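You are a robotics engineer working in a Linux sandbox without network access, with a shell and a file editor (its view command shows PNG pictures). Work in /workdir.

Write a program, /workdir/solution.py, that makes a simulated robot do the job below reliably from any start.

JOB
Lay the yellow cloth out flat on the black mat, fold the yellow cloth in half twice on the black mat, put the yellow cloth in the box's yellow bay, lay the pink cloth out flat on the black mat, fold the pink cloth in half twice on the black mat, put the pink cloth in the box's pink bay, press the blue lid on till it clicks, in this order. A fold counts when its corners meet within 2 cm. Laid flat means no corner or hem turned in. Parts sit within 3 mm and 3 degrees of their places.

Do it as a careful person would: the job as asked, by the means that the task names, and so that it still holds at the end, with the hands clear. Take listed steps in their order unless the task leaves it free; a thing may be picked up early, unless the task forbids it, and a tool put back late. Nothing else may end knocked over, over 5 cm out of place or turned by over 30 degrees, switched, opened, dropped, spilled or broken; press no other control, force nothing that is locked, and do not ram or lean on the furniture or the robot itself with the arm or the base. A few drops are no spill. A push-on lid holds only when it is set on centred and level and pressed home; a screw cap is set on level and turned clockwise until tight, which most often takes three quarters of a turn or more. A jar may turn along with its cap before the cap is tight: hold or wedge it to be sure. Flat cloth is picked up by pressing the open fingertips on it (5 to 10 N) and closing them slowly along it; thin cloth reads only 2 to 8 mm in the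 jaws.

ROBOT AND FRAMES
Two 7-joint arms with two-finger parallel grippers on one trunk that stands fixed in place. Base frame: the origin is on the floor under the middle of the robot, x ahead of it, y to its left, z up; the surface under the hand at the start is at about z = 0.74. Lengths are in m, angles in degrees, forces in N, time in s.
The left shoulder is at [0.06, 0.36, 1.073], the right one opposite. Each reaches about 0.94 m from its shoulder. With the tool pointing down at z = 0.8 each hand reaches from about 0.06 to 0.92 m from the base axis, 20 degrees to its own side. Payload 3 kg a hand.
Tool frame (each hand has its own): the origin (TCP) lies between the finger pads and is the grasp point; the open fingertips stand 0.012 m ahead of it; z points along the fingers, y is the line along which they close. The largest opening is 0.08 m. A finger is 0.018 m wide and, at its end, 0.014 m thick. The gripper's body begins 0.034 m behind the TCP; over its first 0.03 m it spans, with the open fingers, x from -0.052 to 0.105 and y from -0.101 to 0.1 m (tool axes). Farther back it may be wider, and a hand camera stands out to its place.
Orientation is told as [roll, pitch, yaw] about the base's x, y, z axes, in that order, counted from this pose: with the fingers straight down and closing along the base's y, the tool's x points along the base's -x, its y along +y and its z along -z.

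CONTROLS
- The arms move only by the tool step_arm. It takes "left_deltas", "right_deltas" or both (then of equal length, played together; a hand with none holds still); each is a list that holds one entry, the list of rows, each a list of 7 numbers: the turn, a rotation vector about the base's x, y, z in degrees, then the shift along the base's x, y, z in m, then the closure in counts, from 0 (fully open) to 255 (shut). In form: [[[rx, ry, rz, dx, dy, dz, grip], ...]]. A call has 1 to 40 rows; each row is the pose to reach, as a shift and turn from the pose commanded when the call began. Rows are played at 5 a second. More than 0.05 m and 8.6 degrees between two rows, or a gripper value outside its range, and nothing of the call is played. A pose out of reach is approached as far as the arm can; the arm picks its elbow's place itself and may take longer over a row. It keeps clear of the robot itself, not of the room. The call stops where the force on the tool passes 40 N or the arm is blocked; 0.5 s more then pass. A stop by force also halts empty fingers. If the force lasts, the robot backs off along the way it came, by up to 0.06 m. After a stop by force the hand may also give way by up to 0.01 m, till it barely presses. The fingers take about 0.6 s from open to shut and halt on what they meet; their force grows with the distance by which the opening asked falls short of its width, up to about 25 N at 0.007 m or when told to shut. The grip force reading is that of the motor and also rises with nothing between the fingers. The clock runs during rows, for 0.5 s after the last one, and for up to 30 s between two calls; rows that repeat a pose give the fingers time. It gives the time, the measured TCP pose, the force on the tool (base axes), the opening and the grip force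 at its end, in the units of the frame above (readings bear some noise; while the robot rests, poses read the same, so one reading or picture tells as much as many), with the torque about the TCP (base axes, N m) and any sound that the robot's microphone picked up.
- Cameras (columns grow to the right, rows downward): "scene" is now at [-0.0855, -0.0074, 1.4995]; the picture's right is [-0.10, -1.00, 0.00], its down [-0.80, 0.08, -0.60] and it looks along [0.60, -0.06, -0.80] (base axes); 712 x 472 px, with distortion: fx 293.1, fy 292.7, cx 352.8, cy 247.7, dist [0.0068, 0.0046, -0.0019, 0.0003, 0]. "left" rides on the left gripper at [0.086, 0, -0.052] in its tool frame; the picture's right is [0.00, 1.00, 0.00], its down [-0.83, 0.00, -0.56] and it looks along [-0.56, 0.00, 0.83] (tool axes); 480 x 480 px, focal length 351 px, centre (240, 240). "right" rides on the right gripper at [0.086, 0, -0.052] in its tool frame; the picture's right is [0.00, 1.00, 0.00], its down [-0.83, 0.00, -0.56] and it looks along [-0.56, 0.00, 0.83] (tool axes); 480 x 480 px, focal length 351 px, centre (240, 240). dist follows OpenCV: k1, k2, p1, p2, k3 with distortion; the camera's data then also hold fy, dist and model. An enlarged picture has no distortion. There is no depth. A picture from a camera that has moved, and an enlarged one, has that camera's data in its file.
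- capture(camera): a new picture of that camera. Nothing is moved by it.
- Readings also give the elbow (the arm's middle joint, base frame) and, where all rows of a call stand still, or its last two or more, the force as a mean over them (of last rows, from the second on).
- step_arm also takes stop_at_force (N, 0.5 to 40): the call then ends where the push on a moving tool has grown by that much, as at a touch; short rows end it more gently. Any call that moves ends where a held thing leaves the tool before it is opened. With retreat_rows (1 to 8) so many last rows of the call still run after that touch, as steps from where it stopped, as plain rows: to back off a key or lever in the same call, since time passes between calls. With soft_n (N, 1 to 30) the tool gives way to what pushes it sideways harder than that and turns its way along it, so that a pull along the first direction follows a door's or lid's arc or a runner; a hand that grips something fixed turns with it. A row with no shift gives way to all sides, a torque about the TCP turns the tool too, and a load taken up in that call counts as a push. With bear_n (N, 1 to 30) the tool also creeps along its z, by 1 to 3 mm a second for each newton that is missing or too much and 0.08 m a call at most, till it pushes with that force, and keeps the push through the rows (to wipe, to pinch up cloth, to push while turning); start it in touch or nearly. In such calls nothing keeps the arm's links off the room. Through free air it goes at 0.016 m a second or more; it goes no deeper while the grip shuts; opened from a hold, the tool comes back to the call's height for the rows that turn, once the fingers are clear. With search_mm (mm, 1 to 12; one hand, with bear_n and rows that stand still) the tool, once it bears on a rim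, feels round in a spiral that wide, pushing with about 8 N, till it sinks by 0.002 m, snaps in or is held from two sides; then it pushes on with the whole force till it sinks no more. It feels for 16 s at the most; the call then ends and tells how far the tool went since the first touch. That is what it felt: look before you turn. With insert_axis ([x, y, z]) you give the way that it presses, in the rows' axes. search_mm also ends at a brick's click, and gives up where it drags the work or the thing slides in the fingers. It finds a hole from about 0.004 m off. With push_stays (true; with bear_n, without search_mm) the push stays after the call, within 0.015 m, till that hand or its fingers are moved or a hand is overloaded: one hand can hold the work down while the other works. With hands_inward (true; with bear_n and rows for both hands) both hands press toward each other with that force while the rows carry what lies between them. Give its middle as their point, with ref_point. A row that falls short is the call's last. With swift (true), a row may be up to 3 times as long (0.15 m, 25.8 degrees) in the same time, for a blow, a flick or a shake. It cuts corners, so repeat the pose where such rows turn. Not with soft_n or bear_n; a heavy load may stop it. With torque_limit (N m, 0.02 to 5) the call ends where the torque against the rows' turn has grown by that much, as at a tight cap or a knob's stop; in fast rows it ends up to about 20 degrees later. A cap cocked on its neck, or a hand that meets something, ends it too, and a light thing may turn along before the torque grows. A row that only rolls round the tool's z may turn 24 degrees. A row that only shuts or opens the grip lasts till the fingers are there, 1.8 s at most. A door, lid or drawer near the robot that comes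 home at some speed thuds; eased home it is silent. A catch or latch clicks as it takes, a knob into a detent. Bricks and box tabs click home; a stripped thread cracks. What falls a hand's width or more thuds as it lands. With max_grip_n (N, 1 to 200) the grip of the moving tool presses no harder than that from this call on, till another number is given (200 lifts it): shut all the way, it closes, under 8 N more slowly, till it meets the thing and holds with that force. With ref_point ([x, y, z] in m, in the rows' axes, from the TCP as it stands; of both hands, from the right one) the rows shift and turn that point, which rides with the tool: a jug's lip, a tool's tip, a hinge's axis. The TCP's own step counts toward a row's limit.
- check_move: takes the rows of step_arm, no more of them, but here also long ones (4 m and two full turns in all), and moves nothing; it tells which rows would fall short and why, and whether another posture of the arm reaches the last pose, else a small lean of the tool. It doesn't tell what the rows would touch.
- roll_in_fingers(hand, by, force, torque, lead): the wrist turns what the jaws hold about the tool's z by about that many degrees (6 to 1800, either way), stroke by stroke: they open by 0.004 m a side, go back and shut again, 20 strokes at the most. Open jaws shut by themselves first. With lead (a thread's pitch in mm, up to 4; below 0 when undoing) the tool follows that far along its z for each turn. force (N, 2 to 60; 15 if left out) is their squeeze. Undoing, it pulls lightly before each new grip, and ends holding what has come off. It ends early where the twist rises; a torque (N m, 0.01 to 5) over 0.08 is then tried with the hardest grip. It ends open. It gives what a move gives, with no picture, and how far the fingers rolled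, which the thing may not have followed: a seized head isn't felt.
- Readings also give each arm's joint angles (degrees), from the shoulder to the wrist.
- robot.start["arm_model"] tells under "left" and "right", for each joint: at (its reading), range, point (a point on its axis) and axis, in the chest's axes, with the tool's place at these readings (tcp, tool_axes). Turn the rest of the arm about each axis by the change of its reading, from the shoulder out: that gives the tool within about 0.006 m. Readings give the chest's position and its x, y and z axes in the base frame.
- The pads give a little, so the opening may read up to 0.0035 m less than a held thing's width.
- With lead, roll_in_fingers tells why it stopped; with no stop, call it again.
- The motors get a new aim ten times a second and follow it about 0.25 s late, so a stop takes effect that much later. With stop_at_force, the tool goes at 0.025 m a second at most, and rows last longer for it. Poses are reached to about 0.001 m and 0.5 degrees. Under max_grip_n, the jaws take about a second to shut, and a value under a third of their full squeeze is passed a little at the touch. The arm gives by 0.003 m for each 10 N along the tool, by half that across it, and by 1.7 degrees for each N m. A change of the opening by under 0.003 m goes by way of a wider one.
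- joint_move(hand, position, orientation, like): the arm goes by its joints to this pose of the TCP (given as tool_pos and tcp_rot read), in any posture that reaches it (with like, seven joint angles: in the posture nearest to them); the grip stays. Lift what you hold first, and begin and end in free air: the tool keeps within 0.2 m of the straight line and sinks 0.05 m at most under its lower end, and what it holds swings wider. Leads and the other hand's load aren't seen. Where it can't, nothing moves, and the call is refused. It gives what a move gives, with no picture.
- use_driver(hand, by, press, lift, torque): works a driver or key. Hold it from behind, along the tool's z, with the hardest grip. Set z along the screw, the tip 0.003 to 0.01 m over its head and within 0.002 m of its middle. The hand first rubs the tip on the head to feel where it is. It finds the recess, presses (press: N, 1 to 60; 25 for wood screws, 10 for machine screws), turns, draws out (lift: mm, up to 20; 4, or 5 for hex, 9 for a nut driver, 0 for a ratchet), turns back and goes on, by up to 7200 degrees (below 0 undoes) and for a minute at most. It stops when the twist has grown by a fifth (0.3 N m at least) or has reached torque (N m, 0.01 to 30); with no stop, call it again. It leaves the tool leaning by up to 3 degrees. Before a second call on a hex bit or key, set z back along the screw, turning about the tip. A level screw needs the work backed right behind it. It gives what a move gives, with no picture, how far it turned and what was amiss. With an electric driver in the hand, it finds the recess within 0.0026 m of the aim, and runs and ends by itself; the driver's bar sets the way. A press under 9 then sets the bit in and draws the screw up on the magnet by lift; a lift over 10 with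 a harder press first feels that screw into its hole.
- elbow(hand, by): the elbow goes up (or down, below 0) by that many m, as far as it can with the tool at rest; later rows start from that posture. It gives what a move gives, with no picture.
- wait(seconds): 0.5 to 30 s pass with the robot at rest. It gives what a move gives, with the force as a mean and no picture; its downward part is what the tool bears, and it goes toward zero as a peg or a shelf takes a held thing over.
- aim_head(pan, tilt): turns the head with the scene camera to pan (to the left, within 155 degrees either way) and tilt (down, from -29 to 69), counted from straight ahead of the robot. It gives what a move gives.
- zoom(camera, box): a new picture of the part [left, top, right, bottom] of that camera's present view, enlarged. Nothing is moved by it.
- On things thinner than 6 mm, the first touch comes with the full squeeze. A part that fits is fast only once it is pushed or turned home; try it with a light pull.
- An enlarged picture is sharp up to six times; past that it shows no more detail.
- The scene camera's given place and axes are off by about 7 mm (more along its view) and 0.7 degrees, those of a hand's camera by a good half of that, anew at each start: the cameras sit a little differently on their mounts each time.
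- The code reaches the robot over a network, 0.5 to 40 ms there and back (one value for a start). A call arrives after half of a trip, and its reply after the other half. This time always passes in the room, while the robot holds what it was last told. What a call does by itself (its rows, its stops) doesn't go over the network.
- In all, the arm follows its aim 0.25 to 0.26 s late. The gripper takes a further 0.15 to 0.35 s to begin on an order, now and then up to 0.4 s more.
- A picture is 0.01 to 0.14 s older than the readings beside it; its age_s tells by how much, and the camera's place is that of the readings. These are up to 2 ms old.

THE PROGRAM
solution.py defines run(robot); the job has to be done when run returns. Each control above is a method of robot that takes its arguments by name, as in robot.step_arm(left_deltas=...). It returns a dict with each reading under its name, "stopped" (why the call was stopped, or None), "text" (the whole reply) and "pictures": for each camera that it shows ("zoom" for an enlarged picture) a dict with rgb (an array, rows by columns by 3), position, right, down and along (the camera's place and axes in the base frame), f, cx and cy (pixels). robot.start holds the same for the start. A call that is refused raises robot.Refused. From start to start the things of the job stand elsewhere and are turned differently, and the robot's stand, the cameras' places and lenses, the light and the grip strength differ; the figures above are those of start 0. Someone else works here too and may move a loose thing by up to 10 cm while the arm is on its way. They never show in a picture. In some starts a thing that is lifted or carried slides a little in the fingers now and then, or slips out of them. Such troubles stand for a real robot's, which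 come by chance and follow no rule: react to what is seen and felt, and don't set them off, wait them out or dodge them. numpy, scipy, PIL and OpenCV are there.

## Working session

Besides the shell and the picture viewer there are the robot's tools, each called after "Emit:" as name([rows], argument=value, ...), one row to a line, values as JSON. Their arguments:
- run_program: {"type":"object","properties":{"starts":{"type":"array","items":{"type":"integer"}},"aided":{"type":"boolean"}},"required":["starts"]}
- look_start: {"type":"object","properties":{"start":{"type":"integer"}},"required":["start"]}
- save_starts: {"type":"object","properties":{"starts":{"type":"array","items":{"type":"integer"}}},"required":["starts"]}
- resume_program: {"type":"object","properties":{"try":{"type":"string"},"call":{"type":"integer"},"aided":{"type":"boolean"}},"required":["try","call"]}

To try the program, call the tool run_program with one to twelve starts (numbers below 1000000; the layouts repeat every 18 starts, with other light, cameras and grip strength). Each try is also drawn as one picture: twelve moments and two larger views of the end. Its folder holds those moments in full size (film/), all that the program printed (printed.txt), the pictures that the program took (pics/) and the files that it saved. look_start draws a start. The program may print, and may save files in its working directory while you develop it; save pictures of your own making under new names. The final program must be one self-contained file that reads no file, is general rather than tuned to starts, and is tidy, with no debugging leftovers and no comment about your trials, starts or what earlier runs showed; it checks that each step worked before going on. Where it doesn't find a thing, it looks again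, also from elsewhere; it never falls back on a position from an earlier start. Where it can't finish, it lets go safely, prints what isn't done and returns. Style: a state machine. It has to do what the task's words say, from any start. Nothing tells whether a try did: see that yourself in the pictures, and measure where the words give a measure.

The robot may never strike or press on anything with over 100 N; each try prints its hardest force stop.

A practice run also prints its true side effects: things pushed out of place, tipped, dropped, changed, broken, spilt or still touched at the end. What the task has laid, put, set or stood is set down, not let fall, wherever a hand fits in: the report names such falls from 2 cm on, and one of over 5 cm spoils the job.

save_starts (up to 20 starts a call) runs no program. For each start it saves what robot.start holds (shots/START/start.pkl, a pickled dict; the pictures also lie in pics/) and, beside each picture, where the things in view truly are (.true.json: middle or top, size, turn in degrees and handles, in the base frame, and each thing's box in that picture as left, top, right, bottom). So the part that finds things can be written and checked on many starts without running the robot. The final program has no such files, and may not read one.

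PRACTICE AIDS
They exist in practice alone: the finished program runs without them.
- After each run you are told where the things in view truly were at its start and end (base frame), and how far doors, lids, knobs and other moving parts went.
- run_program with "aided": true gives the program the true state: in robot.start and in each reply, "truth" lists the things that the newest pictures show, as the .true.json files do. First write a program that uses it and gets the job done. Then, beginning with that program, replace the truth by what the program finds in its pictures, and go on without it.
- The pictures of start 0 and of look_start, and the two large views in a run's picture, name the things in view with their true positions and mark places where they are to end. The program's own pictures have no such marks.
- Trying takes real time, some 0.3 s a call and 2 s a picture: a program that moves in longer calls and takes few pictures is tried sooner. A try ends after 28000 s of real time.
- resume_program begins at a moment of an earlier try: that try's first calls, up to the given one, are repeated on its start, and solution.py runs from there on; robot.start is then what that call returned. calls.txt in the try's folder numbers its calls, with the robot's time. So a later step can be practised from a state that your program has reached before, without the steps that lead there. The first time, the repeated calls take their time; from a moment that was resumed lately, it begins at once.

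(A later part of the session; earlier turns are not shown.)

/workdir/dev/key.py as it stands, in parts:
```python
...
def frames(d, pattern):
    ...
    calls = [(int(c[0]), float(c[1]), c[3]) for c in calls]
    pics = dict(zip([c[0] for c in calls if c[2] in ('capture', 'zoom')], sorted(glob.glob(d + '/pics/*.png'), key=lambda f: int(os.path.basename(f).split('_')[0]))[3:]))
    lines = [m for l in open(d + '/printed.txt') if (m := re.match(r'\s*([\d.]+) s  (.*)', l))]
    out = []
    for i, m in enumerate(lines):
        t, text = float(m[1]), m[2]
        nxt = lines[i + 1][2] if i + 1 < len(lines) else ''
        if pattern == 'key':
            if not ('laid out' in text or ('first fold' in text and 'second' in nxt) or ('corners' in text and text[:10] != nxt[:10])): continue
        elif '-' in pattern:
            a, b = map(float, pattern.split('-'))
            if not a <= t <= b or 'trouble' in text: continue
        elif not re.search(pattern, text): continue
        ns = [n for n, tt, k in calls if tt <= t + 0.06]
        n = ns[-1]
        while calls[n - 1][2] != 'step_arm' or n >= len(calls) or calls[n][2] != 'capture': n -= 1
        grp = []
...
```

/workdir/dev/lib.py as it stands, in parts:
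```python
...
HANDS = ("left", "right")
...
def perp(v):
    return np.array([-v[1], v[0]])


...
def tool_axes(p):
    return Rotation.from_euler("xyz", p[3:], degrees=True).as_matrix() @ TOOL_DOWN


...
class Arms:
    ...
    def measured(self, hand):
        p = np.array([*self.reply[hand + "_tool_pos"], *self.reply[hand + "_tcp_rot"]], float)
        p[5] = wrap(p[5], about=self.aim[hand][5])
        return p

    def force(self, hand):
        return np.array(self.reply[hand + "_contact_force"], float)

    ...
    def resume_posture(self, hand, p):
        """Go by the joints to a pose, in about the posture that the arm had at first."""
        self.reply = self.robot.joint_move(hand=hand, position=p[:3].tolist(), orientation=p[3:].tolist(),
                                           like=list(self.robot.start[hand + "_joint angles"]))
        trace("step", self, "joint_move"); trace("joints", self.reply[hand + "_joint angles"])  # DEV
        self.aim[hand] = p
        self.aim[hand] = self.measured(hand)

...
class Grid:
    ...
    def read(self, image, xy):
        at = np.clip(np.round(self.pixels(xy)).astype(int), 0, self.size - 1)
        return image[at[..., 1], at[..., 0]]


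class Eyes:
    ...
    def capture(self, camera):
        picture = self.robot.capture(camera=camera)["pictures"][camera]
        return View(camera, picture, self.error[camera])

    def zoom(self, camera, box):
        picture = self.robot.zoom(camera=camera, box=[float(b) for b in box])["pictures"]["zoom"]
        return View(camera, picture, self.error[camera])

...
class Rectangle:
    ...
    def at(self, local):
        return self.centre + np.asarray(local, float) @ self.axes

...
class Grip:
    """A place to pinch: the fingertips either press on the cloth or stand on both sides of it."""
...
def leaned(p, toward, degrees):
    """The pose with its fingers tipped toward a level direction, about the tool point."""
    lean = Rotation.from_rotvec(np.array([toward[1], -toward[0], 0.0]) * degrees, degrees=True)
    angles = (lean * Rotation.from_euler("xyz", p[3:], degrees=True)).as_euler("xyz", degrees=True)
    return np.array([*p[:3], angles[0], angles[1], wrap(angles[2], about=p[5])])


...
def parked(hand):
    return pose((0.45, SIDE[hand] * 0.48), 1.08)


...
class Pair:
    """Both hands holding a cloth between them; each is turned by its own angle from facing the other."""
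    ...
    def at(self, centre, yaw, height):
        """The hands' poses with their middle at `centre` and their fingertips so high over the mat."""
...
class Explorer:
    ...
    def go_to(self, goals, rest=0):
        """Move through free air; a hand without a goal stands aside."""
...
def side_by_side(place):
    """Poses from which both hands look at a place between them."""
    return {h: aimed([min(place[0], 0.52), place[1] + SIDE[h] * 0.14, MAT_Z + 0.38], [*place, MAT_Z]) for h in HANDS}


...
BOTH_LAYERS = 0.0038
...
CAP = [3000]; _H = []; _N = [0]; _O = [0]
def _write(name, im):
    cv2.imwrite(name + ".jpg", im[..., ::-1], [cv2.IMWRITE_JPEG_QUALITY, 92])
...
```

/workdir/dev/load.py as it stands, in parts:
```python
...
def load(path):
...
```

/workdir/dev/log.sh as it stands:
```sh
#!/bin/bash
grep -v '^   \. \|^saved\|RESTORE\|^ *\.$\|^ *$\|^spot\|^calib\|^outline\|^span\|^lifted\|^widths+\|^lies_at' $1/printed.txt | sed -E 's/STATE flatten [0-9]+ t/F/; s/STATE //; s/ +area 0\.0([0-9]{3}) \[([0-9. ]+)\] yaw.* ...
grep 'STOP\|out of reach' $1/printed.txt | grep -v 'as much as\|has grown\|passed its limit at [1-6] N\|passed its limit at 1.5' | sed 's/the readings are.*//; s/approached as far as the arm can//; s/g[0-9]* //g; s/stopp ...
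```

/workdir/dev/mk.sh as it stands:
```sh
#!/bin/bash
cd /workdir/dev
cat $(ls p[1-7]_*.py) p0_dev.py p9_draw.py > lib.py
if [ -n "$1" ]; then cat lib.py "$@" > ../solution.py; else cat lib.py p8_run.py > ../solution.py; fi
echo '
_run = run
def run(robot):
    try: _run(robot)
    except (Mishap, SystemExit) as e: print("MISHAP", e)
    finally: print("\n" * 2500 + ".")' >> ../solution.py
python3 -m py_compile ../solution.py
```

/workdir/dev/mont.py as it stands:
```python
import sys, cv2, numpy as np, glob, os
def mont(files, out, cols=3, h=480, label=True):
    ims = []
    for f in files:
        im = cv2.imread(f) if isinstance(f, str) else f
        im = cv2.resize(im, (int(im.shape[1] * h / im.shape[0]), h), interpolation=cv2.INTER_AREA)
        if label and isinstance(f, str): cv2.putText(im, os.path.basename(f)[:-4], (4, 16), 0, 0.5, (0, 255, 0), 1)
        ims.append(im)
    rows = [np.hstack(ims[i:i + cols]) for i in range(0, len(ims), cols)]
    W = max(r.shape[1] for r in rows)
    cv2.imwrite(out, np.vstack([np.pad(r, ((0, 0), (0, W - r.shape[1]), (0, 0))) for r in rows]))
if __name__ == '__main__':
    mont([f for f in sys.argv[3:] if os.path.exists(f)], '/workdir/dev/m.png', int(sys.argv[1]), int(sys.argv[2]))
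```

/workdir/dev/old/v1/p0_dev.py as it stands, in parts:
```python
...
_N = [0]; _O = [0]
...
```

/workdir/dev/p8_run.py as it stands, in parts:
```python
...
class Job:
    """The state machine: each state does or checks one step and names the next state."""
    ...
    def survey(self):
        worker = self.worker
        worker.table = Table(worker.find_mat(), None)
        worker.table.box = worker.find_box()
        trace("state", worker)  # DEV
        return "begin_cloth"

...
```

View /workdir/dev/m.png

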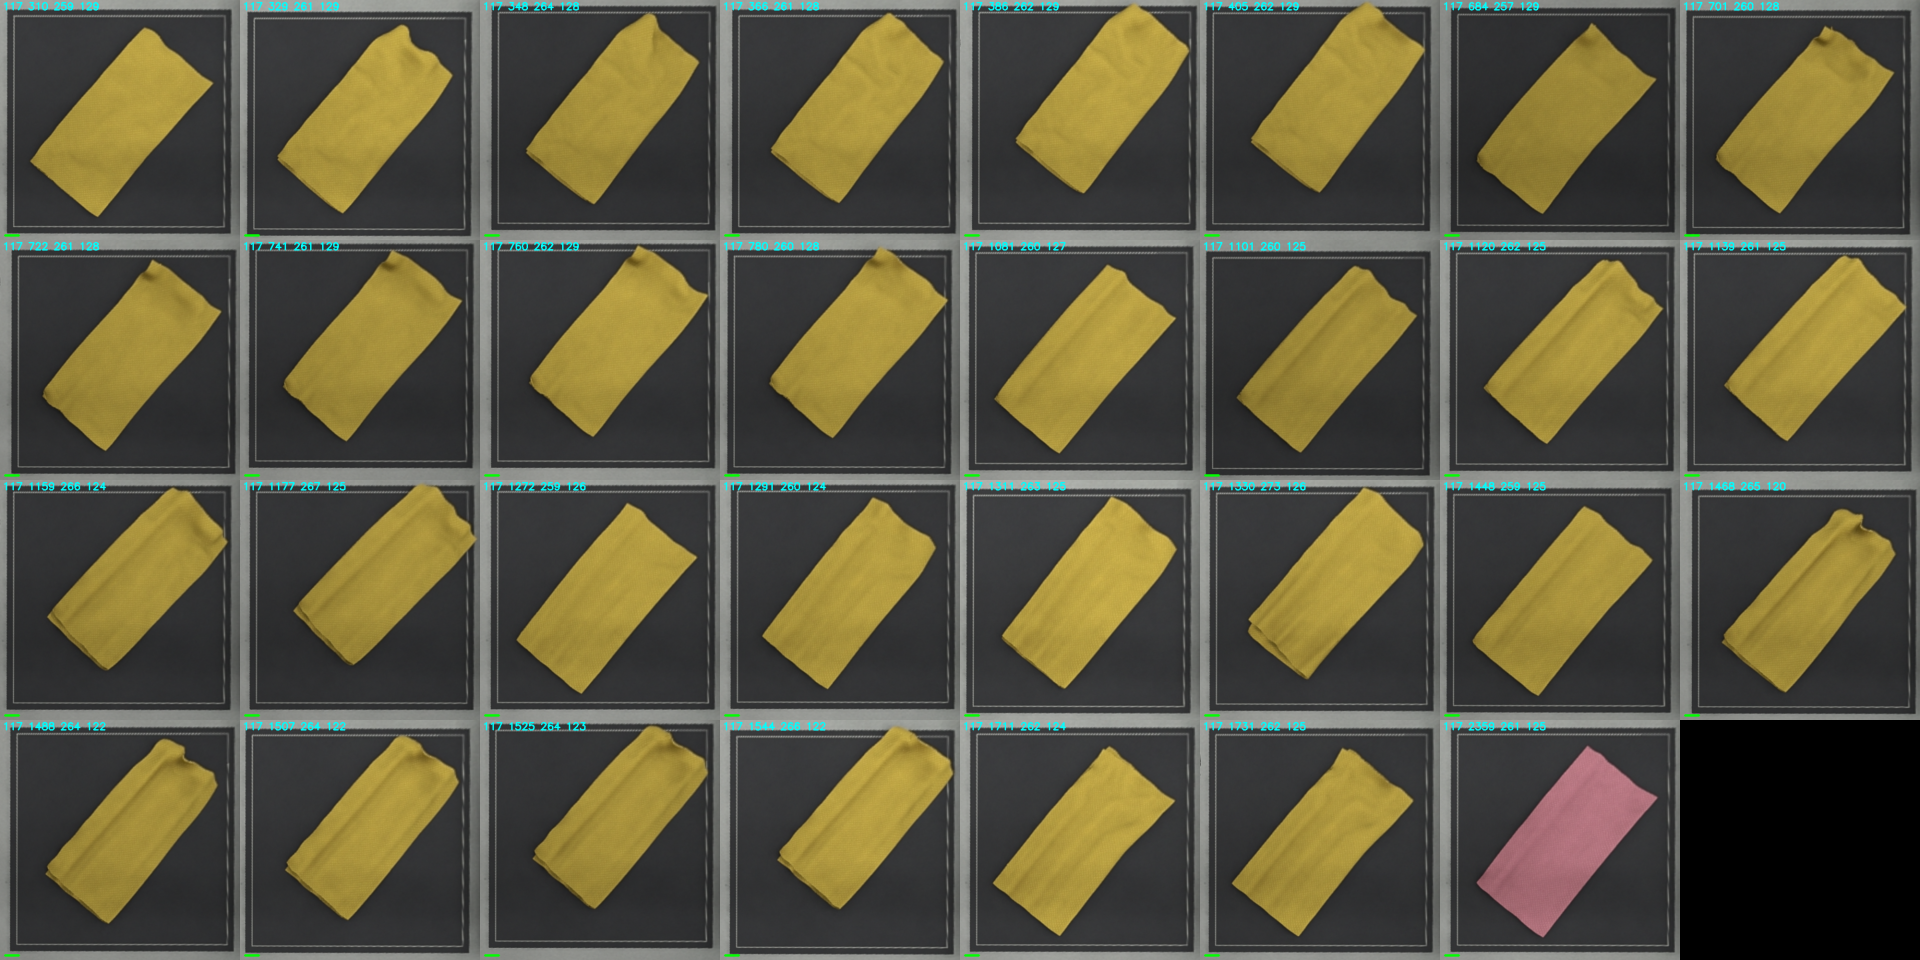

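```bash
cd /workdir/dev; cat > e64.py <<'E'
def lever(w, h):
    y = tool_axes(w.arms.aim[h])[:2, 1]
    return -float(np.array(w.arms.reply[h + "_moment"])[:2] @ perp(y)) / max(w.arms.force(h)[2], 1)
def arm_test(job):
    w = job.worker; arms = w.arms
    def show(tag):
        l = arms.reply
        print("#", tag, l["time_s"], *[(np.round(l[h + "_joint angles"]).astype(int).tolist(), np.round(l[h + "_elbow"], 2).tolist()) for h in HANDS], *[s for s in l["text"].split("\n") if "reach" in s])
    def go(tag, goals, slow=False):
        try:
            goals = {h: np.array(p, float) for h, p in goals.items()}
            arms.go(goals) if slow else w.go_to(goals)
            show(tag); return True
        except Mishap as e: show(tag + " FAILED"); return False
    def reset():
        for h in HANDS:
            try: arms.resume_posture(h, parked(h)); show("reset " + h)
            except robot_.Refused as e: print("# refused", e)
    robot_ = w.robot
    print("#", w.robot.start["arm_model"]["left"]["range"])
    look = side_by_side((0.445, 0.07))
    pair = Pair({"left": Grip(np.array([0.5, 0.185])), "right": Grip(np.array([0.5, -0.045]))})
    def spread(way):
        go("pinch", pair.at(np.array([0.445 + way * 0.11, 0.07]), 0, 0.08))
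        go("hang", pair.at(np.array([0.445 - way * 0.14, 0.07]), 0, 0.27), True)
        go("land", {h: leaned(p, np.array([way, 0.0]), 16) for h, p in pair.at(np.array([0.445 + way * 0.13, 0.07]), 0, 0.04).items()}, True)
        go("look", look) or reset()
    near = {'left': [0.347, 0.176, 0.8, 0.0, 0.0, -92.859], 'right': [0.336, -0.052, 0.8, 0.0, 0.0, 87.141]}
    nearer = {'left': [0.31, 0.18, 0.79, 0.0, 0.0, -90], 'right': [0.31, -0.052, 0.79, 0.0, 0.0, 90]}
    go("look", look)
    for k in range(3):
        go("near", near) and go("nearer", nearer, True); go("look", look) or go("look again", look) or go("park", {}) or reset()
        go("side", {'left': [0.334, 0.157, 0.82, -15.0, 0.0, -12.591], 'right': [0.526, 0.114, 0.82, 15.0, 0.0, 167.409]}); go("look", look) or reset()
        go("stroke", {'right': [0.295, -0.01, 0.81, 0.0, 0.0, 90.158], 'left': [0.295, 0.165, 0.81, 0.0, 0.0, -89.842]}); go("look", look) or reset()
        go("fold", {'left': [0.487, 0.234, 0.829, 0, 0, -90.6], 'right': [0.484, 0.003, 0.829, 0, 0, 89.4]}); go("look", look) or reset()
        spread(1); spread(-1)
    go("near", near); reset()
def run(robot):
    job = Job(robot); w = job.worker; arms = w.arms; CAP[0] = 470
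    job.survey()
    if w.table.mat.centre[0] < 0.46: return arm_test(job)
    def pic(n):
        _O[0] += 1; _write("%02d_w%02d%s" % (_N[0], _O[0], n), w.eyes.zoom("right", [110, 170, 370, 430]).rgb)
    plain, along, carry = w.scoop, w.work_jaws_along, w.carry
    state = dict(n=0, fold=False)
    def work(hand, gap, shift, push):
        pic("a"); print("@ lever %.0f" % (1000 * lever(w, "right")), arms.measured("right").round(4).tolist())
        along(hand, gap, shift, push); pic("b"); print("@ lever %.0f" % (1000 * lever(w, "right")), arms.width("right"))
    def scoop(point, out, reach, lean, bare=0.0):
        width = plain(point, out, reach, lean, bare); state["fold"] = True
        return max(width, BOTH_LAYERS)
    def carry2(stages, **kw):
        if state["fold"]:
            state["fold"] = False
            carry(stages[:1], **kw); pic("c"); carry(stages[1:2], **kw); pic("d"); _write("%02d_mid" % _N[0], w.eyes.capture("right").rgb); print("@ mid", arms.width("right")); stages = stages[2:]
        carry(stages, **kw)
    w.scoop, w.work_jaws_along, w.carry = scoop, work, carry2
    job.stow = lambda: "flatten" if arms.reply["time_s"] < 280 else None
    job.run("begin_cloth")
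E
./mk.sh p8_run.py e64.py
```

```text
(no output)
```

Emit:
run_program(starts=[117,107,106], aided=true)

```text
start 117: the program ran to its end; ended at 376 s after 331 calls; force stops 1, the hardest at 40 N; side effects: none; picture: runs/144_start117/film.png
truly, at the start (base frame, m): yellow cloth middle [0.608, 0.352, 0.761]; black mat top [0.645, 0.07, 0.742], turned -90.0 degrees; box's yellow bay top [0.567, -0.205, 0.744], turned -90.0 degrees; pink cloth middle [0.8, 0.376, 0.757]; box's pink bay top [0.742, -0.205, 0.744], turned -90.0 degrees; blue lid middle [0.655, -0.443, 0.757], turned -80.0 degrees; grey wipe box middle [0.655, -0.205, 0.76], turned -90.0 degrees
truly, at the end (base frame, m): yellow cloth middle [0.588, 0.119, 0.749]; black mat top [0.645, 0.07, 0.742], turned -90.0 degrees; box's yellow bay top [0.567, -0.205, 0.744], turned -90.0 degrees; pink cloth middle [0.8, 0.376, 0.757]; box's pink bay top [0.742, -0.205, 0.744], turned -90.0 degrees; blue lid middle [0.655, -0.443, 0.757], turned -80.0 degrees; grey wipe box middle [0.655, -0.205, 0.76], turned -90.0 degrees

































































































































































































































































































































































































































































































































































































































































































































































































































































































































































































































































































































































































































































































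
































































































































































































































































































































































































































































































































































































































































































































































































































































































































































































































































































































































































































































































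.

start 107: the program ran to its end; ended at 183 s after 76 calls; force stops 0; side effects: none; picture: runs/144_start107/film.png
truly, at the start (base frame, m): yellow cloth middle [0.294, 0.404, 0.766]; black mat top [0.445, 0.07, 0.742], turned -90.0 degrees; box's yellow bay top [0.367, -0.205, 0.744], turned -90.0 degrees; pink cloth middle [0.564, 0.376, 0.755]; box's pink bay top [0.542, -0.205, 0.744], turned -90.0 degrees; blue lid middle [0.504, -0.416, 0.757], turned -95.0 degrees; grey wipe box middle [0.455, -0.205, 0.76], turned -90.0 degrees; folded work t-shirt middle [0.475, 0.728, 0.769], turned -89.0 degrees; folded work t-shirt middle [0.471, 0.718, 0.749], turned -91.0 degrees
truly, at the end (base frame, m): yellow cloth middle [0.294, 0.404, 0.766]; black mat top [0.445, 0.07, 0.742], turned -90.0 degrees; box's yellow bay top [0.367, -0.205, 0.744], turned -90.0 degrees; pink cloth middle [0.564, 0.376, 0.755]; box's pink bay top [0.542, -0.205, 0.744], turned -90.0 degrees; blue lid middle [0.504, -0.416, 0.757], turned -95.0 degrees; yellow knob middle [0.465, -0.615, 0.749], turned -160.0 degrees; ring nut middle [0.39, -0.625, 0.744], turned -90.0 degrees; blue knob middle [0.465, -0.667, 0.749], turned -110.0 degrees; ring nut middle [0.39, -0.672, 0.744], turned -90.0 degrees; folded work t-shirt middle [0.475, 0.728, 0.769], turned -89.0 degrees; thumb nut middle [0.325, -0.66, 0.746], turned -90.0 degrees; folded work t-shirt middle [0.471, 0.718, 0.749], turned -91.0 degrees; red knob middle [0.465, -0.719, 0.749], turned -50.0 degrees; dimmer board middle [0.565, -0.695, 0.764], turned -86.0 degrees; ring nut middle [0.39, -0.719, 0.744], turned -90.0 degrees

















































































































































































































































































































































































































































































































































































































































































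
















































































































































































































































































































































































































































































































































































































































































































































































































































































































































































































































































































































































































































































































































































































































































































































































































































































































































































































































































































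.

start 106: the program ran to its end; ended at 406 s after 385 calls; force stops 2, the hardest at 40 N; side effects: none; picture: runs/144_start106/film.png
truly, at the start (base frame, m): yellow cloth middle [0.393, 0.409, 0.758]; black mat top [0.495, 0.12, 0.742], turned -90.0 degrees; box's yellow bay top [0.417, -0.155, 0.744], turned -90.0 degrees; pink cloth middle [0.681, 0.445, 0.758]; box's pink bay top [0.592, -0.155, 0.744], turned -90.0 degrees; blue lid middle [0.545, -0.381, 0.757], turned 100.0 degrees; grey wipe box middle [0.505, -0.155, 0.76], turned -90.0 degrees
truly, at the end (base frame, m): yellow cloth middle [0.438, 0.168, 0.747]; black mat top [0.495, 0.12, 0.742], turned -90.0 degrees; box's yellow bay top [0.417, -0.155, 0.744], turned -90.0 degrees; pink cloth middle [0.681, 0.445, 0.758]; box's pink bay top [0.592, -0.155, 0.744], turned -90.0 degrees; blue lid middle [0.545, -0.381, 0.757], turned 100.0 degrees; grey wipe box middle [0.505, -0.155, 0.76], turned -90.0 degrees; folded work t-shirt middle [0.525, 0.778, 0.769], turned -89.0 degrees; folded work t-shirt middle [0.521, 0.768, 0.749], turned -91.0 degrees
































































































































































































































































































































































































































































































































































































































































































































































































































































































































































































































































































































































































































































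

































































































































































































































































































































































































































































































































































































































































































































































































































































































































































































































































































































































































































































































































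.
```

```bash
cd /workdir/dev; cp old/final_a.py ../solution.py; grep '^#' ../runs/144_start107/printed.txt | sed 's/, /,/g; s/approached as far as the arm can//g' | cut -c1-330; ./log.sh ../runs/144_start117 | sed 's/[0-9.]* s the yellow cloth is not flat yet[^;]*;//g'; ./log.sh ../runs/144_start106 | sed 's/[0-9.]* s the yellow cloth is not flat yet[^;]*;//g'
```

```text
# [[-164.0,164.0],[-99.0,99.0],[-164.0,164.0],[6.0,174.0],[-164.0,164.0],[-33.0,179.0],[-209.0,119.0]]
# look 14.3 ([7,5,2,119,30,88,7],[0.17,0.34,1.38]) ([20,11,4,113,36,82,18],[0.19,-0.31,1.37])
# near 17.4 ([25,7,6,166,-5,8,-57],[0.16,0.3,1.38]) ([37,13,9,153,-8,14,-33],[0.18,-0.26,1.36])
# nearer 19.0 ([30,7,3,170,-8,3,-49],[0.16,0.3,1.38]) ([40,14,9,155,-10,11,-32],[0.17,-0.25,1.36])
# look 21.9 ([9,5,1,120,30,89,8],[0.17,0.34,1.38]) ([21,11,2,113,37,82,18],[0.19,-0.31,1.37])
# side 26.7 ([33,2,8,163,62,15,-32],[0.14,0.3,1.39]) ([34,47,17,85,-23,64,-108],[0.28,-0.18,1.23])
# look 31.4 ([10,4,-1,120,30,88,7],[0.16,0.34,1.38]) ([21,11,3,113,37,82,18],[0.19,-0.31,1.37])
# stroke 35.5 ([-40,-37,102,164,80,37,-103],[-0.05,0.17,1.32]) ([43,13,11,151,-9,16,-27],[0.16,-0.24,1.36])
# look 38.8 ([-95,-30,95,117,49,105,-9],[0.16,0.21,1.34]) ([24,11,-1,112,37,83,18],[0.19,-0.3,1.37])
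# fold 42.0 ([-112,-18,134,146,32,25,-98],[0.17,0.24,1.36]) ([31,25,9,125,-8,30,-44],[0.23,-0.24,1.33])
# look 44.6 ([-102,-16,106,118,40,96,-2],[0.16,0.27,1.37]) ([23,11,1,113,37,83,18],[0.19,-0.31,1.36])
# pinch 47.7 ([-124,-25,145,131,28,31,-90],[0.21,0.22,1.33]) ([24,28,8,119,-7,33,-53],[0.25,-0.26,1.31])
# hang 49.8 ([-110,52,145,163,-30,66,-30],[0.04,0.57,1.32]) ([36,-24,16,150,8,53,-44],[0.0,-0.37,1.39])
# land 53.5 ([-126,-33,154,132,52,7,-108],[0.23,0.19,1.3]) ([30,33,0,121,-34,14,-28],[0.27,-0.24,1.29])
# look 56.9 ([-100,-18,104,118,41,97,-3],[0.16,0.26,1.37]) ([25,11,-1,113,37,83,18],[0.19,-0.3,1.37])
# pinch 59.6 ([-34,-8,74,168,27,16,-76],[0.09,0.28,1.39]) ([37,8,11,152,-4,20,-38],[0.15,-0.27,1.38])
# hang 62.3 ([-49,9,70,121,-11,56,-64],[0.17,0.37,1.38]) ([26,13,5,108,-1,59,-58],[0.2,-0.29,1.36])
# land 65.2 ([-34,16,57,162,-15,25,-51],[0.2,0.37,1.37]) ([34,16,13,146,16,30,-57],[0.18,-0.25,1.35])
# look 68.5 ([-98,-22,100,118,44,100,-5],[0.16,0.24,1.36]) ([24,11,0,113,37,83,18],[0.19,-0.3,1.37])
# near 73.0 ([-91,-13,135,162,48,13,-95],[0.12,0.23,1.37]) ([39,14,8,152,-8,14,-33],[0.17,-0.26,1.36])
# nearer 73.7 ([-87,-13,139,165,62,10,-99],[0.11,0.23,1.37]) ([41,14,7,155,-10,11,-32],[0.17,-0.25,1.36])
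# look 76.9 ([-96,-22,99,118,44,100,-5],[0.16,0.24,1.36]) ([24,11,0,112,37,83,18],[0.19,-0.3,1.37])
# side 82.1 ([-63,-11,107,162,75,25,-40],[0.09,0.25,1.38]) ([35,47,16,85,-21,64,-108],[0.28,-0.18,1.23])
# look 86.9 ([-60,13,73,121,21,84,16],[0.18,0.4,1.37]) ([25,11,-2,112,37,83,18],[0.19,-0.3,1.37])
# stroke 90.4 ([-40,-38,101,164,81,38,-104],[-0.05,0.17,1.31]) ([44,13,11,152,-10,16,-26],[0.16,-0.24,1.36])
# look 93.7 ([-95,-31,94,117,49,105,-9],[0.16,0.2,1.34]) ([24,10,-1,113,37,83,18],[0.19,-0.3,1.37])
# fold 97.0 ([-113,-18,134,146,32,25,-97],[0.17,0.25,1.35]) ([33,24,7,126,-6,30,-45],[0.22,-0.24,1.33])
# look 99.1 ([-102,-15,106,119,39,96,-1],[0.16,0.27,1.37]) ([25,11,-2,112,37,83,18],[0.19,-0.3,1.36])
# pinch 102.2 ([-123,-25,145,131,28,31,-90],[0.2,0.22,1.33]) ([28,28,4,119,-4,34,-55],[0.25,-0.25,1.31])
# hang 104.8 ([-109,52,145,163,-30,66,-29],[0.04,0.57,1.32]) ([38,-23,14,150,7,53,-43],[0.01,-0.38,1.4])
# land 108.2 ([-128,-32,155,132,48,6,-105],[0.23,0.2,1.3]) ([31,33,-1,121,-32,14,-30],[0.27,-0.24,1.3])
# look 111.8 ([-101,-16,105,118,40,96,-2],[0.16,0.27,1.37]) ([27,11,-4,112,38,83,17],[0.19,-0.3,1.37])
# pinch 113.7 ([-79,8,104,167,-30,17,-37],[0.14,0.37,1.39]) ([39,8,9,153,-4,20,-38],[0.15,-0.27,1.37])
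# hang 116.4 ([-57,18,80,120,-21,58,-57],[0.19,0.41,1.37]) ([32,13,-1,108,0,58,-59],[0.19,-0.28,1.36])
# land 118.7 ([-42,19,63,162,-24,27,-44],[0.21,0.4,1.36]) ([36,16,12,146,18,29,-58],[0.19,-0.24,1.35])
# look 121.0 ([-61,15,74,121,19,83,17],[0.18,0.41,1.37]) ([25,11,-2,113,37,83,18],[0.19,-0.3,1.37])
# near 124.8 ([-43,21,61,160,-63,21,-15],[0.22,0.41,1.36]) ([43,14,4,152,-4,14,-36],[0.17,-0.25,1.36])
# nearer 125.6 ([-37,19,55,163,-70,16,-4],[0.22,0.39,1.35]) ([46,14,4,155,-6,10,-34],[0.17,-0.24,1.36])
# look 130.1 ([7,5,2,120,30,88,8],[0.17,0.34,1.38]) ([28,11,-5,112,38,83,17],[0.19,-0.3,1.37])
# side 134.9 ([31,3,10,163,63,14,-32],[0.13,0.3,1.38]) ([38,47,12,85,-18,63,-110],[0.28,-0.17,1.23])
# look 139.7 ([9,5,0,120,30,88,8],[0.17,0.34,1.38]) ([27,11,-3,113,37,83,18],[0.19,-0.3,1.37])
# stroke 144.1 ([-41,-35,102,164,79,35,-103],[-0.04,0.17,1.32]) ([49,13,6,151,-5,16,-30],[0.15,-0.24,1.36])
# look 146.9 ([-95,-29,95,117,48,104,-8],[0.16,0.21,1.35]) ([30,11,-8,112,38,84,17],[0.19,-0.3,1.37])
# fold 149.6 ([-114,-17,136,146,30,24,-95],[0.18,0.25,1.36]) ([37,24,3,126,-3,30,-47],[0.22,-0.23,1.32])
# look 152.0 ([-106,-12,112,119,37,94,1],[0.16,0.29,1.38]) ([29,11,-6,112,38,84,17],[0.19,-0.3,1.37])
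# pinch 154.9 ([-124,-24,146,131,27,31,-89],[0.2,0.23,1.33]) ([32,27,1,119,-1,34,-57],[0.24,-0.25,1.31])
# hang 156.9 ([-109,52,144,164,-31,66,-29],[0.04,0.57,1.32]) ([42,-23,10,150,5,53,-42],[0.01,-0.38,1.4])
# land 160.6 ([-124,-33,152,132,53,8,-109],[0.23,0.19,1.3]) ([35,33,-5,122,-27,12,-33],[0.26,-0.23,1.3])
# look 163.5 ([-98,-19,102,118,42,98,-3],[0.16,0.25,1.36]) ([32,11,-9,112,38,84,17],[0.19,-0.3,1.37])
# pinch 166.2 ([-33,-8,73,168,29,16,-77],[0.08,0.28,1.39]) ([44,8,4,153,-2,20,-40],[0.14,-0.27,1.37])
# hang 168.1 ([-47,9,67,121,-10,56,-64],[0.17,0.37,1.38]) ([36,14,-6,108,2,58,-60],[0.19,-0.27,1.36])
# land 171.0 ([-33,16,56,162,-16,25,-51],[0.21,0.37,1.36]) ([41,16,7,147,20,30,-60],[0.18,-0.25,1.36])
# look 174.5 ([-98,-20,101,118,43,99,-4],[0.16,0.24,1.36]) ([30,11,-7,112,38,84,17],[0.19,-0.3,1.37])
# near 178.1 ([-18,11,41,163,-40,12,-31],[0.19,0.35,1.37]) ([48,14,0,153,0,14,-39],[0.16,-0.24,1.36])
# reset left 180.0 ([-19,-25,1,143,1,62,-18],[0.01,0.34,1.39]) ([48,14,0,153,0,14,-39],[0.16,-0.24,1.36])
# reset right 182.7 ([-19,-25,1,143,1,62,-18],[0.01,0.34,1.39]) ([-22,-25,4,143,2,62,-19],[0.01,-0.33,1.39])
begin_cloth 1 t 11;F 18;  drag 2;w [81];F 43;a120;  drag 3;w [32];F 68;a197;  pluck 4;w [35];F 93;a204;  spread 5;w [36, 18];F 127;a307;  spread 6;w [61, ];w [27];F 167;a271;  spread 7;w [107, 26];F 197;a322;  spread 8;w [29, 27];F 227;a259;  spread 9;w [23, 3];F 255;a473;  slide 10;F 270;a635; f? 116 [0.2534, 0.238, 0.2497, 0.2496] 178 [0.93, 1, 0.96, 0.97]; ear stroke [0.5058, 0.1944] 112; stroke 11;F 284;a645; f? 68 [0.2526, 0.2435, 0.254, 0.2508] 55 [0.9, 0.85, 0.96, 0.97];  slide 12;F 298;a643; f? 54 [0.2512, 0.2503, 0.2516, 0.2527] 1 [0.92, 0.84, 0.95, 0.95]; 301.1 s the yellow cloth is laid out, 259 by 259 mm; flat 13;fold_once 1 t 301;w [26,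 27];check_strip 1 t 326;a309; 329.4 s after the first fold it is 258 by 128 mm;fold_again 1 t 329;@ lever -34 [0.7327, 55, 0.7558, 2.4, 0.1, 52.5];@ lever 8 116;scooped 1;@ mid 98;check_packet 1 t 350;a162; 352.0 s after the second fold it is 130 by 130 mm;check_corners 1 t 352; layers 16;layers [177, 113] [, ] 21; 354.5 s on the mat its corners lie within 21 mm;check_corners 2 t 365; layers 17;layers [16, 11] [, ] 194; 367.3 s on the mat its corners lie within 19 mm;check_corners 3 t 375; layers 18;layers [05, 09] [66, 29] 81; 376.5 s on the mat its corners lie within 8 mm;stow 1 t 376;Not done: folding the yellow cloth and putting it in its bay; folding ;

   . t=293.7 r764 L [0.528, 0.189, 0.76] [14, 0, -89] F[2, 0, 2] w0.0059 e[0.27, 0.28, 1.31] j-46 R [0.528, -0.04, 0.761] [-15, 0, 90] F[0, 1, 0] w0.0000 e[0.25, -0.21, 1.29] j-29 {'bear_n': 4} STOP: row 2 (left hand):  at 40 N (
begin_cloth 1 t 11;F 17;  drag 2;w [87];F 40;a189;  drag 3;w [27];F 66;a307;  spread 4;w [32, 27];F 98;a396;  spread 5;w [02, 28];w [26];F 138;a535;  slide 6;F 151;a562; f? 321 [0.2502, 0.2093, 0.2158, 0.2397] 53 [0.65, 0.95, 3, 0.41];  slide 7;F 163;a567; f? 307 [0.2537, 0.2083, 0.2165, 0.2387] 536 [0.33, 0.94, 2, 0.77];  spread 8;w [28, 98];F 193;a622; f? 112 [0.2448, 0.2283, 0.2424, 0.2459] 39 [8, 0.1, 0.87, 0.95]; ear stroke [0.3368, -171] 114; stroke 9;F 208;a634; f? 97 [0.2467, 0.2351, 0.2474, 0.2473] 04 [0.31, 0.36, 0.92, 0.96]; ear unfold [0.5446, 0.2443] 98; unfold 10;F 223;a634; f? 124 [0.2427, 0.2412, 0.2487, 0.2478] 14 [2, 0.4, 0.93, 0.96]; ear unfold [0.5436, 0.2435] 76; unfold 11;F 240;a633; f? 113 [0.2437, 0.2401, 0.2478, 0.248] 08 [5, 0.47, 0.9, 0.97]; ear turn over [0.5434, 0.2425] 79; turnover 12;w [31, 25];F 269;a591; f? 69 [0.2547, 0.2207, 0.2511, 0.2289] 115 [0.51, 0.5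, 0.95, 0.53];  slide 13;F 287; 288.2 s trouble in flatten: a pose was out of reach;joints [-9.3, -25.0, -7.3, 142.7, -3.3, 62.3, -14.4];F 295;a598; f? 64 [0.2571, 0.224, 0.2523, 0.2283] 8 [0.58, 0.74, 0.95, 0.73];  spread 14;w [28, 26];F 324;a577; f? 108 [0.2565, 0.2152, 0.2617, 0.2145] 37 [0.95, 0.1, 3, 0.93];  slide 15;F 337;a659; f? 4 [0.2576, 0.2483, 0.2538, 0.2536] 06 [0.94, 0.88, 0.95, 0.95]; 339.4 s the yellow cloth is laid out, 259 by 258 mm; flat 16;fold_once 1 t 339;w [28, 27];check_strip 1 t 361;a326; 364.1 s after the first fold it is 259 by 128 mm;fold_again 1 t 364;@ lever -24 [0.5798, 47, 0.7553, 2.1, , 50.2];@ lever 7 112;scooped 58;@ mid 49;check_packet 1 t 387;a167; 389.2 s after the second fold it is 131 by 130 mm;check_corners 1 t 389; layers 19;layers [76, 09] [, 09] 78; 391.9 s on the mat its corners lie within 8 mm;check_corners 2 t 403; layers 20;layers [55, 09] [28, 21] 88; 406.4 s on the mat its corners lie within 9 mm;stow 1 t 406;Not done: folding the yellow cloth and putting it in its bay; folding ;

   . t=79.9 r211 L [0.587, 0.225, 0.754] [0, 0, -146] F[-1, 0, 0] w0.0322 e[0.31, 0.38, 1.28] j-33 R [0.392, 0.053, 0.757] [0, 0, 34] F[0, 0, 3] w0.0093 e[0.21, -0.18, 1.3] j-0 {'bear_n': 5, 'max_grip_n': 9} STOP: row 1 (left hand
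   . t=82.2 r214 L [0.587, 0.226, 0.754] [0, 0, -146] F[0, 0, 1] w0.0028 e[0.31, 0.38, 1.28] j-33 R [0.391, 0.053, 0.757] [0, 0, 34] F[0, 0, 1] w0.0027 e[0.21, -0.18, 1.3] j-0 {'bear_n': 5, 'max_grip_n': 9} STOP: row 1 (left hand)
   . t=288.2 r670 L [0.417, 0.252, 0.888] [6, 0, -65] F[-1, 1, 0] w0.0802 e[0.19, 0.26, 1.36] j-164 R [0.428, -0.017, 0.9] [-5, 0, 60] F[0, 1, 1] w0.0798 e[0.15, -0.28, 1.37] j-9 {'swift': True}  left hand out of reach, : row 2 (r
  288.2 s  trouble in flatten: a pose was out of reach
   . t=290.4 r672 L [0.418, 0.258, 0.89] [6, 0, -64] F[0, 1, 0] w0.0802 e[0.19, 0.26, 1.36] j-164 R [0.431, -0.095, 0.929] [-4, 0, 50] F[1, 0, -1] w0.0798 e[0.12, -0.32, 1.39] j-7 {'swift': True}  left hand out of reach, : row 1 (
```

```bash
cd /workdir/dev; grep -A9 'slide 13' ../runs/144_start106/printed.txt | sed 's/, /,/g' | cut -c1-420; grep -A3 'trouble in flatten' ../runs/144_start106/printed.txt | tail -1| cut -c180-500; python3 - <<'E'
import pickle,glob
s=pickle.load(open(sorted(glob.glob('/workdir/shots/*/start.pkl'))[0],'rb'))
print(s['arm_model']['right'])
E
rm -f m.png; python3 mont.py 3 420 ../runs/143_start107/film/{10_1030s,09_882s,08_715s}.png
```

```text
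   slide 13
   . t=275.4 r647 L [0.536,0.236,1.033] [-24,37,0] F[-1,1,0] w0.0001 g28 e[0.22,0.45,1.35] j10 R [0.536,0.0,1.032] [25,36,0] F[0,1,0] w0.0003 g20 e[0.24,-0.28,1.34] j36 {'max_grip_n': 200} 
   . t=278.2 r649 L [0.443,0.217,0.817] [8,0,-88] F[-2,0,0] w0.0001 g29 e[0.22,0.42,1.35] j-67 R [0.451,-0.004,0.816] [-8,0,93] F[0,1,0] w0.0003 g21 e[0.21,-0.24,1.33] j-22 {'swift': True} 
   . t=279.4 r650 L [0.441,0.215,0.762] [8,0,-88] F[0,0,0] w0.0001 g28 e[0.27,0.43,1.31] j-87 R [0.451,-0.005,0.761] [-8,0,93] F[-1,1,1] w0.0003 g20 e[0.24,-0.21,1.3] j-26  
   . t=280.5 r653 L [0.442,0.216,0.758] [8,0,-88] F[0,1,1] w0.0001 g28 e[0.28,0.43,1.31] j-88 R [0.452,-0.005,0.757] [-8,0,93] F[-1,-2,4] w0.0003 g20 e[0.24,-0.21,1.3] j-26 {'bear_n': 4} 
   . t=281.6 r655 L [0.442,0.216,0.758] [8,0,-88] F[1,0,5] w0.0001 g29 e[0.27,0.43,1.31] j-88 R [0.452,-0.005,0.758] [-8,0,93] F[-2,-1,4] w0.0003 g21 e[0.24,-0.21,1.3] j-26 {'bear_n': 4} 
   . t=284.1 r662 L [0.376,0.231,0.757] [8,0,-89] F[6,-4,8] w0.0001 g30 e[0.26,0.43,1.33] j-103 R [0.377,0.005,0.758] [-8,-1,90] F[5,1,6] w0.0003 g20 e[0.21,-0.19,1.31] j-29 {'bear_n': 4} 
   . t=287.0 r669 L [0.372,0.232,0.834] [8,0,-90] F[0,-1,0] w0.0001 g28 e[0.18,0.24,1.35] j-134 R [0.375,0.004,0.834] [-8,0,90] F[1,0,1] w0.0003 g21 e[0.17,-0.24,1.36] j-22  
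STATE flatten 13 t 287
   . t=288.2 r670 L [0.417,0.252,0.888] [6,0,-65] F[-1,1,0] w0.0802 g0 e[0.19,0.26,1.36] j-164 R [0.428,-0.017,0.9] [-5,0,60] F[0,1,1] w0.0798 g0 e[0.15,-0.28,1.37] j-9 {'swift': True}  left hand out of reach,approached as far as the arm can: row 2 (row 2: joint 5,6,7 at its end (1 is at the shoulder); short by 0.016 m and 5.0 degrees)
9] j-7 {'swift': True}  left hand out of reach, approached as far as the arm can: row 1 (row 1: joint 5, 6, 7 at its end (1 is at the shoulder); short by 0.044 m and 10.0 degrees)
{'at': [16.69, 1.93, 4.7, 126.5, -0.2, 51.58, 21.53], 'range': [[-164.0, 164.0], [-99.0, 99.0], [-164.0, 164.0], [6.0, 174.0], [-164.0, 164.0], [-33.0, 179.0], [-209.0, 119.0]], 'point': [[0.06, -0.36, 0.0], [0.06, -0.36, 0.0], [0.0702, -0.3569, 0.3158], [0.147, -0.3269, 0.3131], [0.4746, -0.198, 0.1391], [0.4746, -0.198, 0.1391], [0.5565, -0.1657, 0.0321]], 'axis': [[0.0, 0.0, 1.0], [-0.2872, 0.9579, 0.0], [0.0322, 0.0097, 0.9994], [-0.3648, 0.9311, 0.0028], [0.7288, 0.2874, -0.6214], [-0.3668, 0.9303, 0.0], [0.0, 0.0, -1.0]], 'slides': [False, False, False, False, False, False, False], 'tcp': [0.5565, -0.1657, -0.0679], 'tool_axes': [[-1.0, 0.0002, 0.0], [0.0002, 1.0, 0.0], [0.0, 0.0, -1.0]]}
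```

View /workdir/dev/m.png

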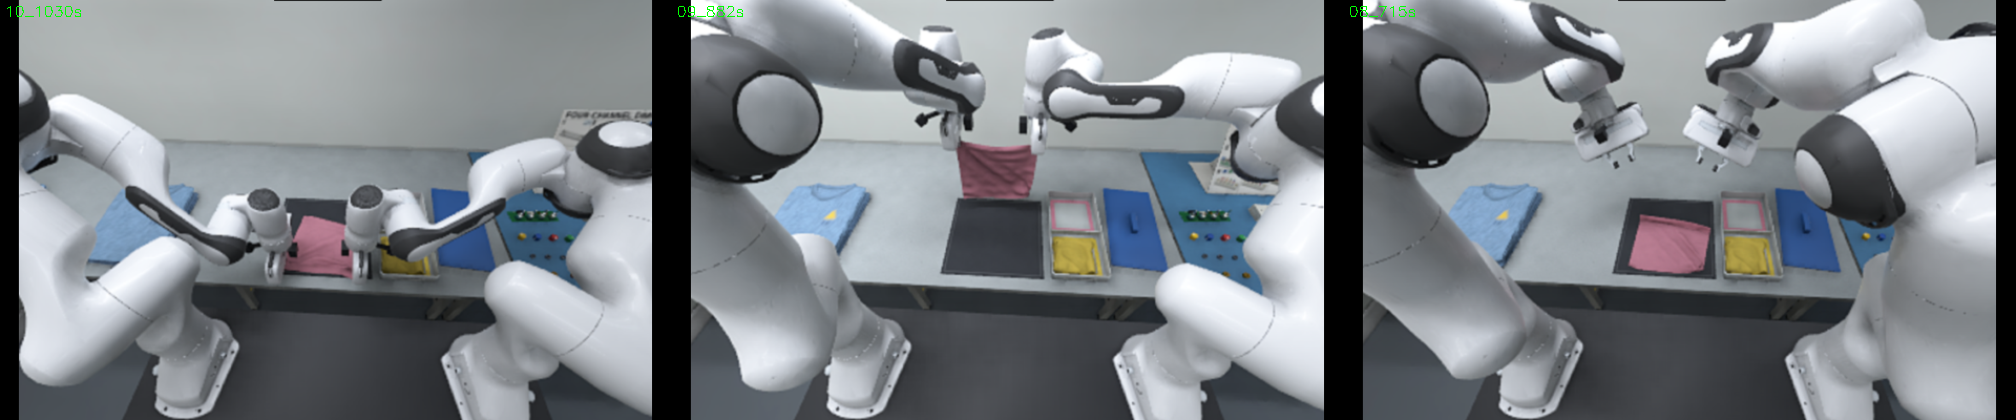

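```bash
cd /workdir/dev; python3 - <<'E'
t=open('key.py').read()
t=t.replace("""if not ('laid out' in text or""","""later = [x[2] for x in lines[i + 1:] if 'laid out' in x[2]]
            if not (('laid out' in text and not (later and later[0][:8] == text[:8])) or""")
open('key.py','w').write(t)
E
rm -f m.png; python3 key.py key 8 250 ../runs/143_start1{17,06,19,07}
```

```text
(no output)
```

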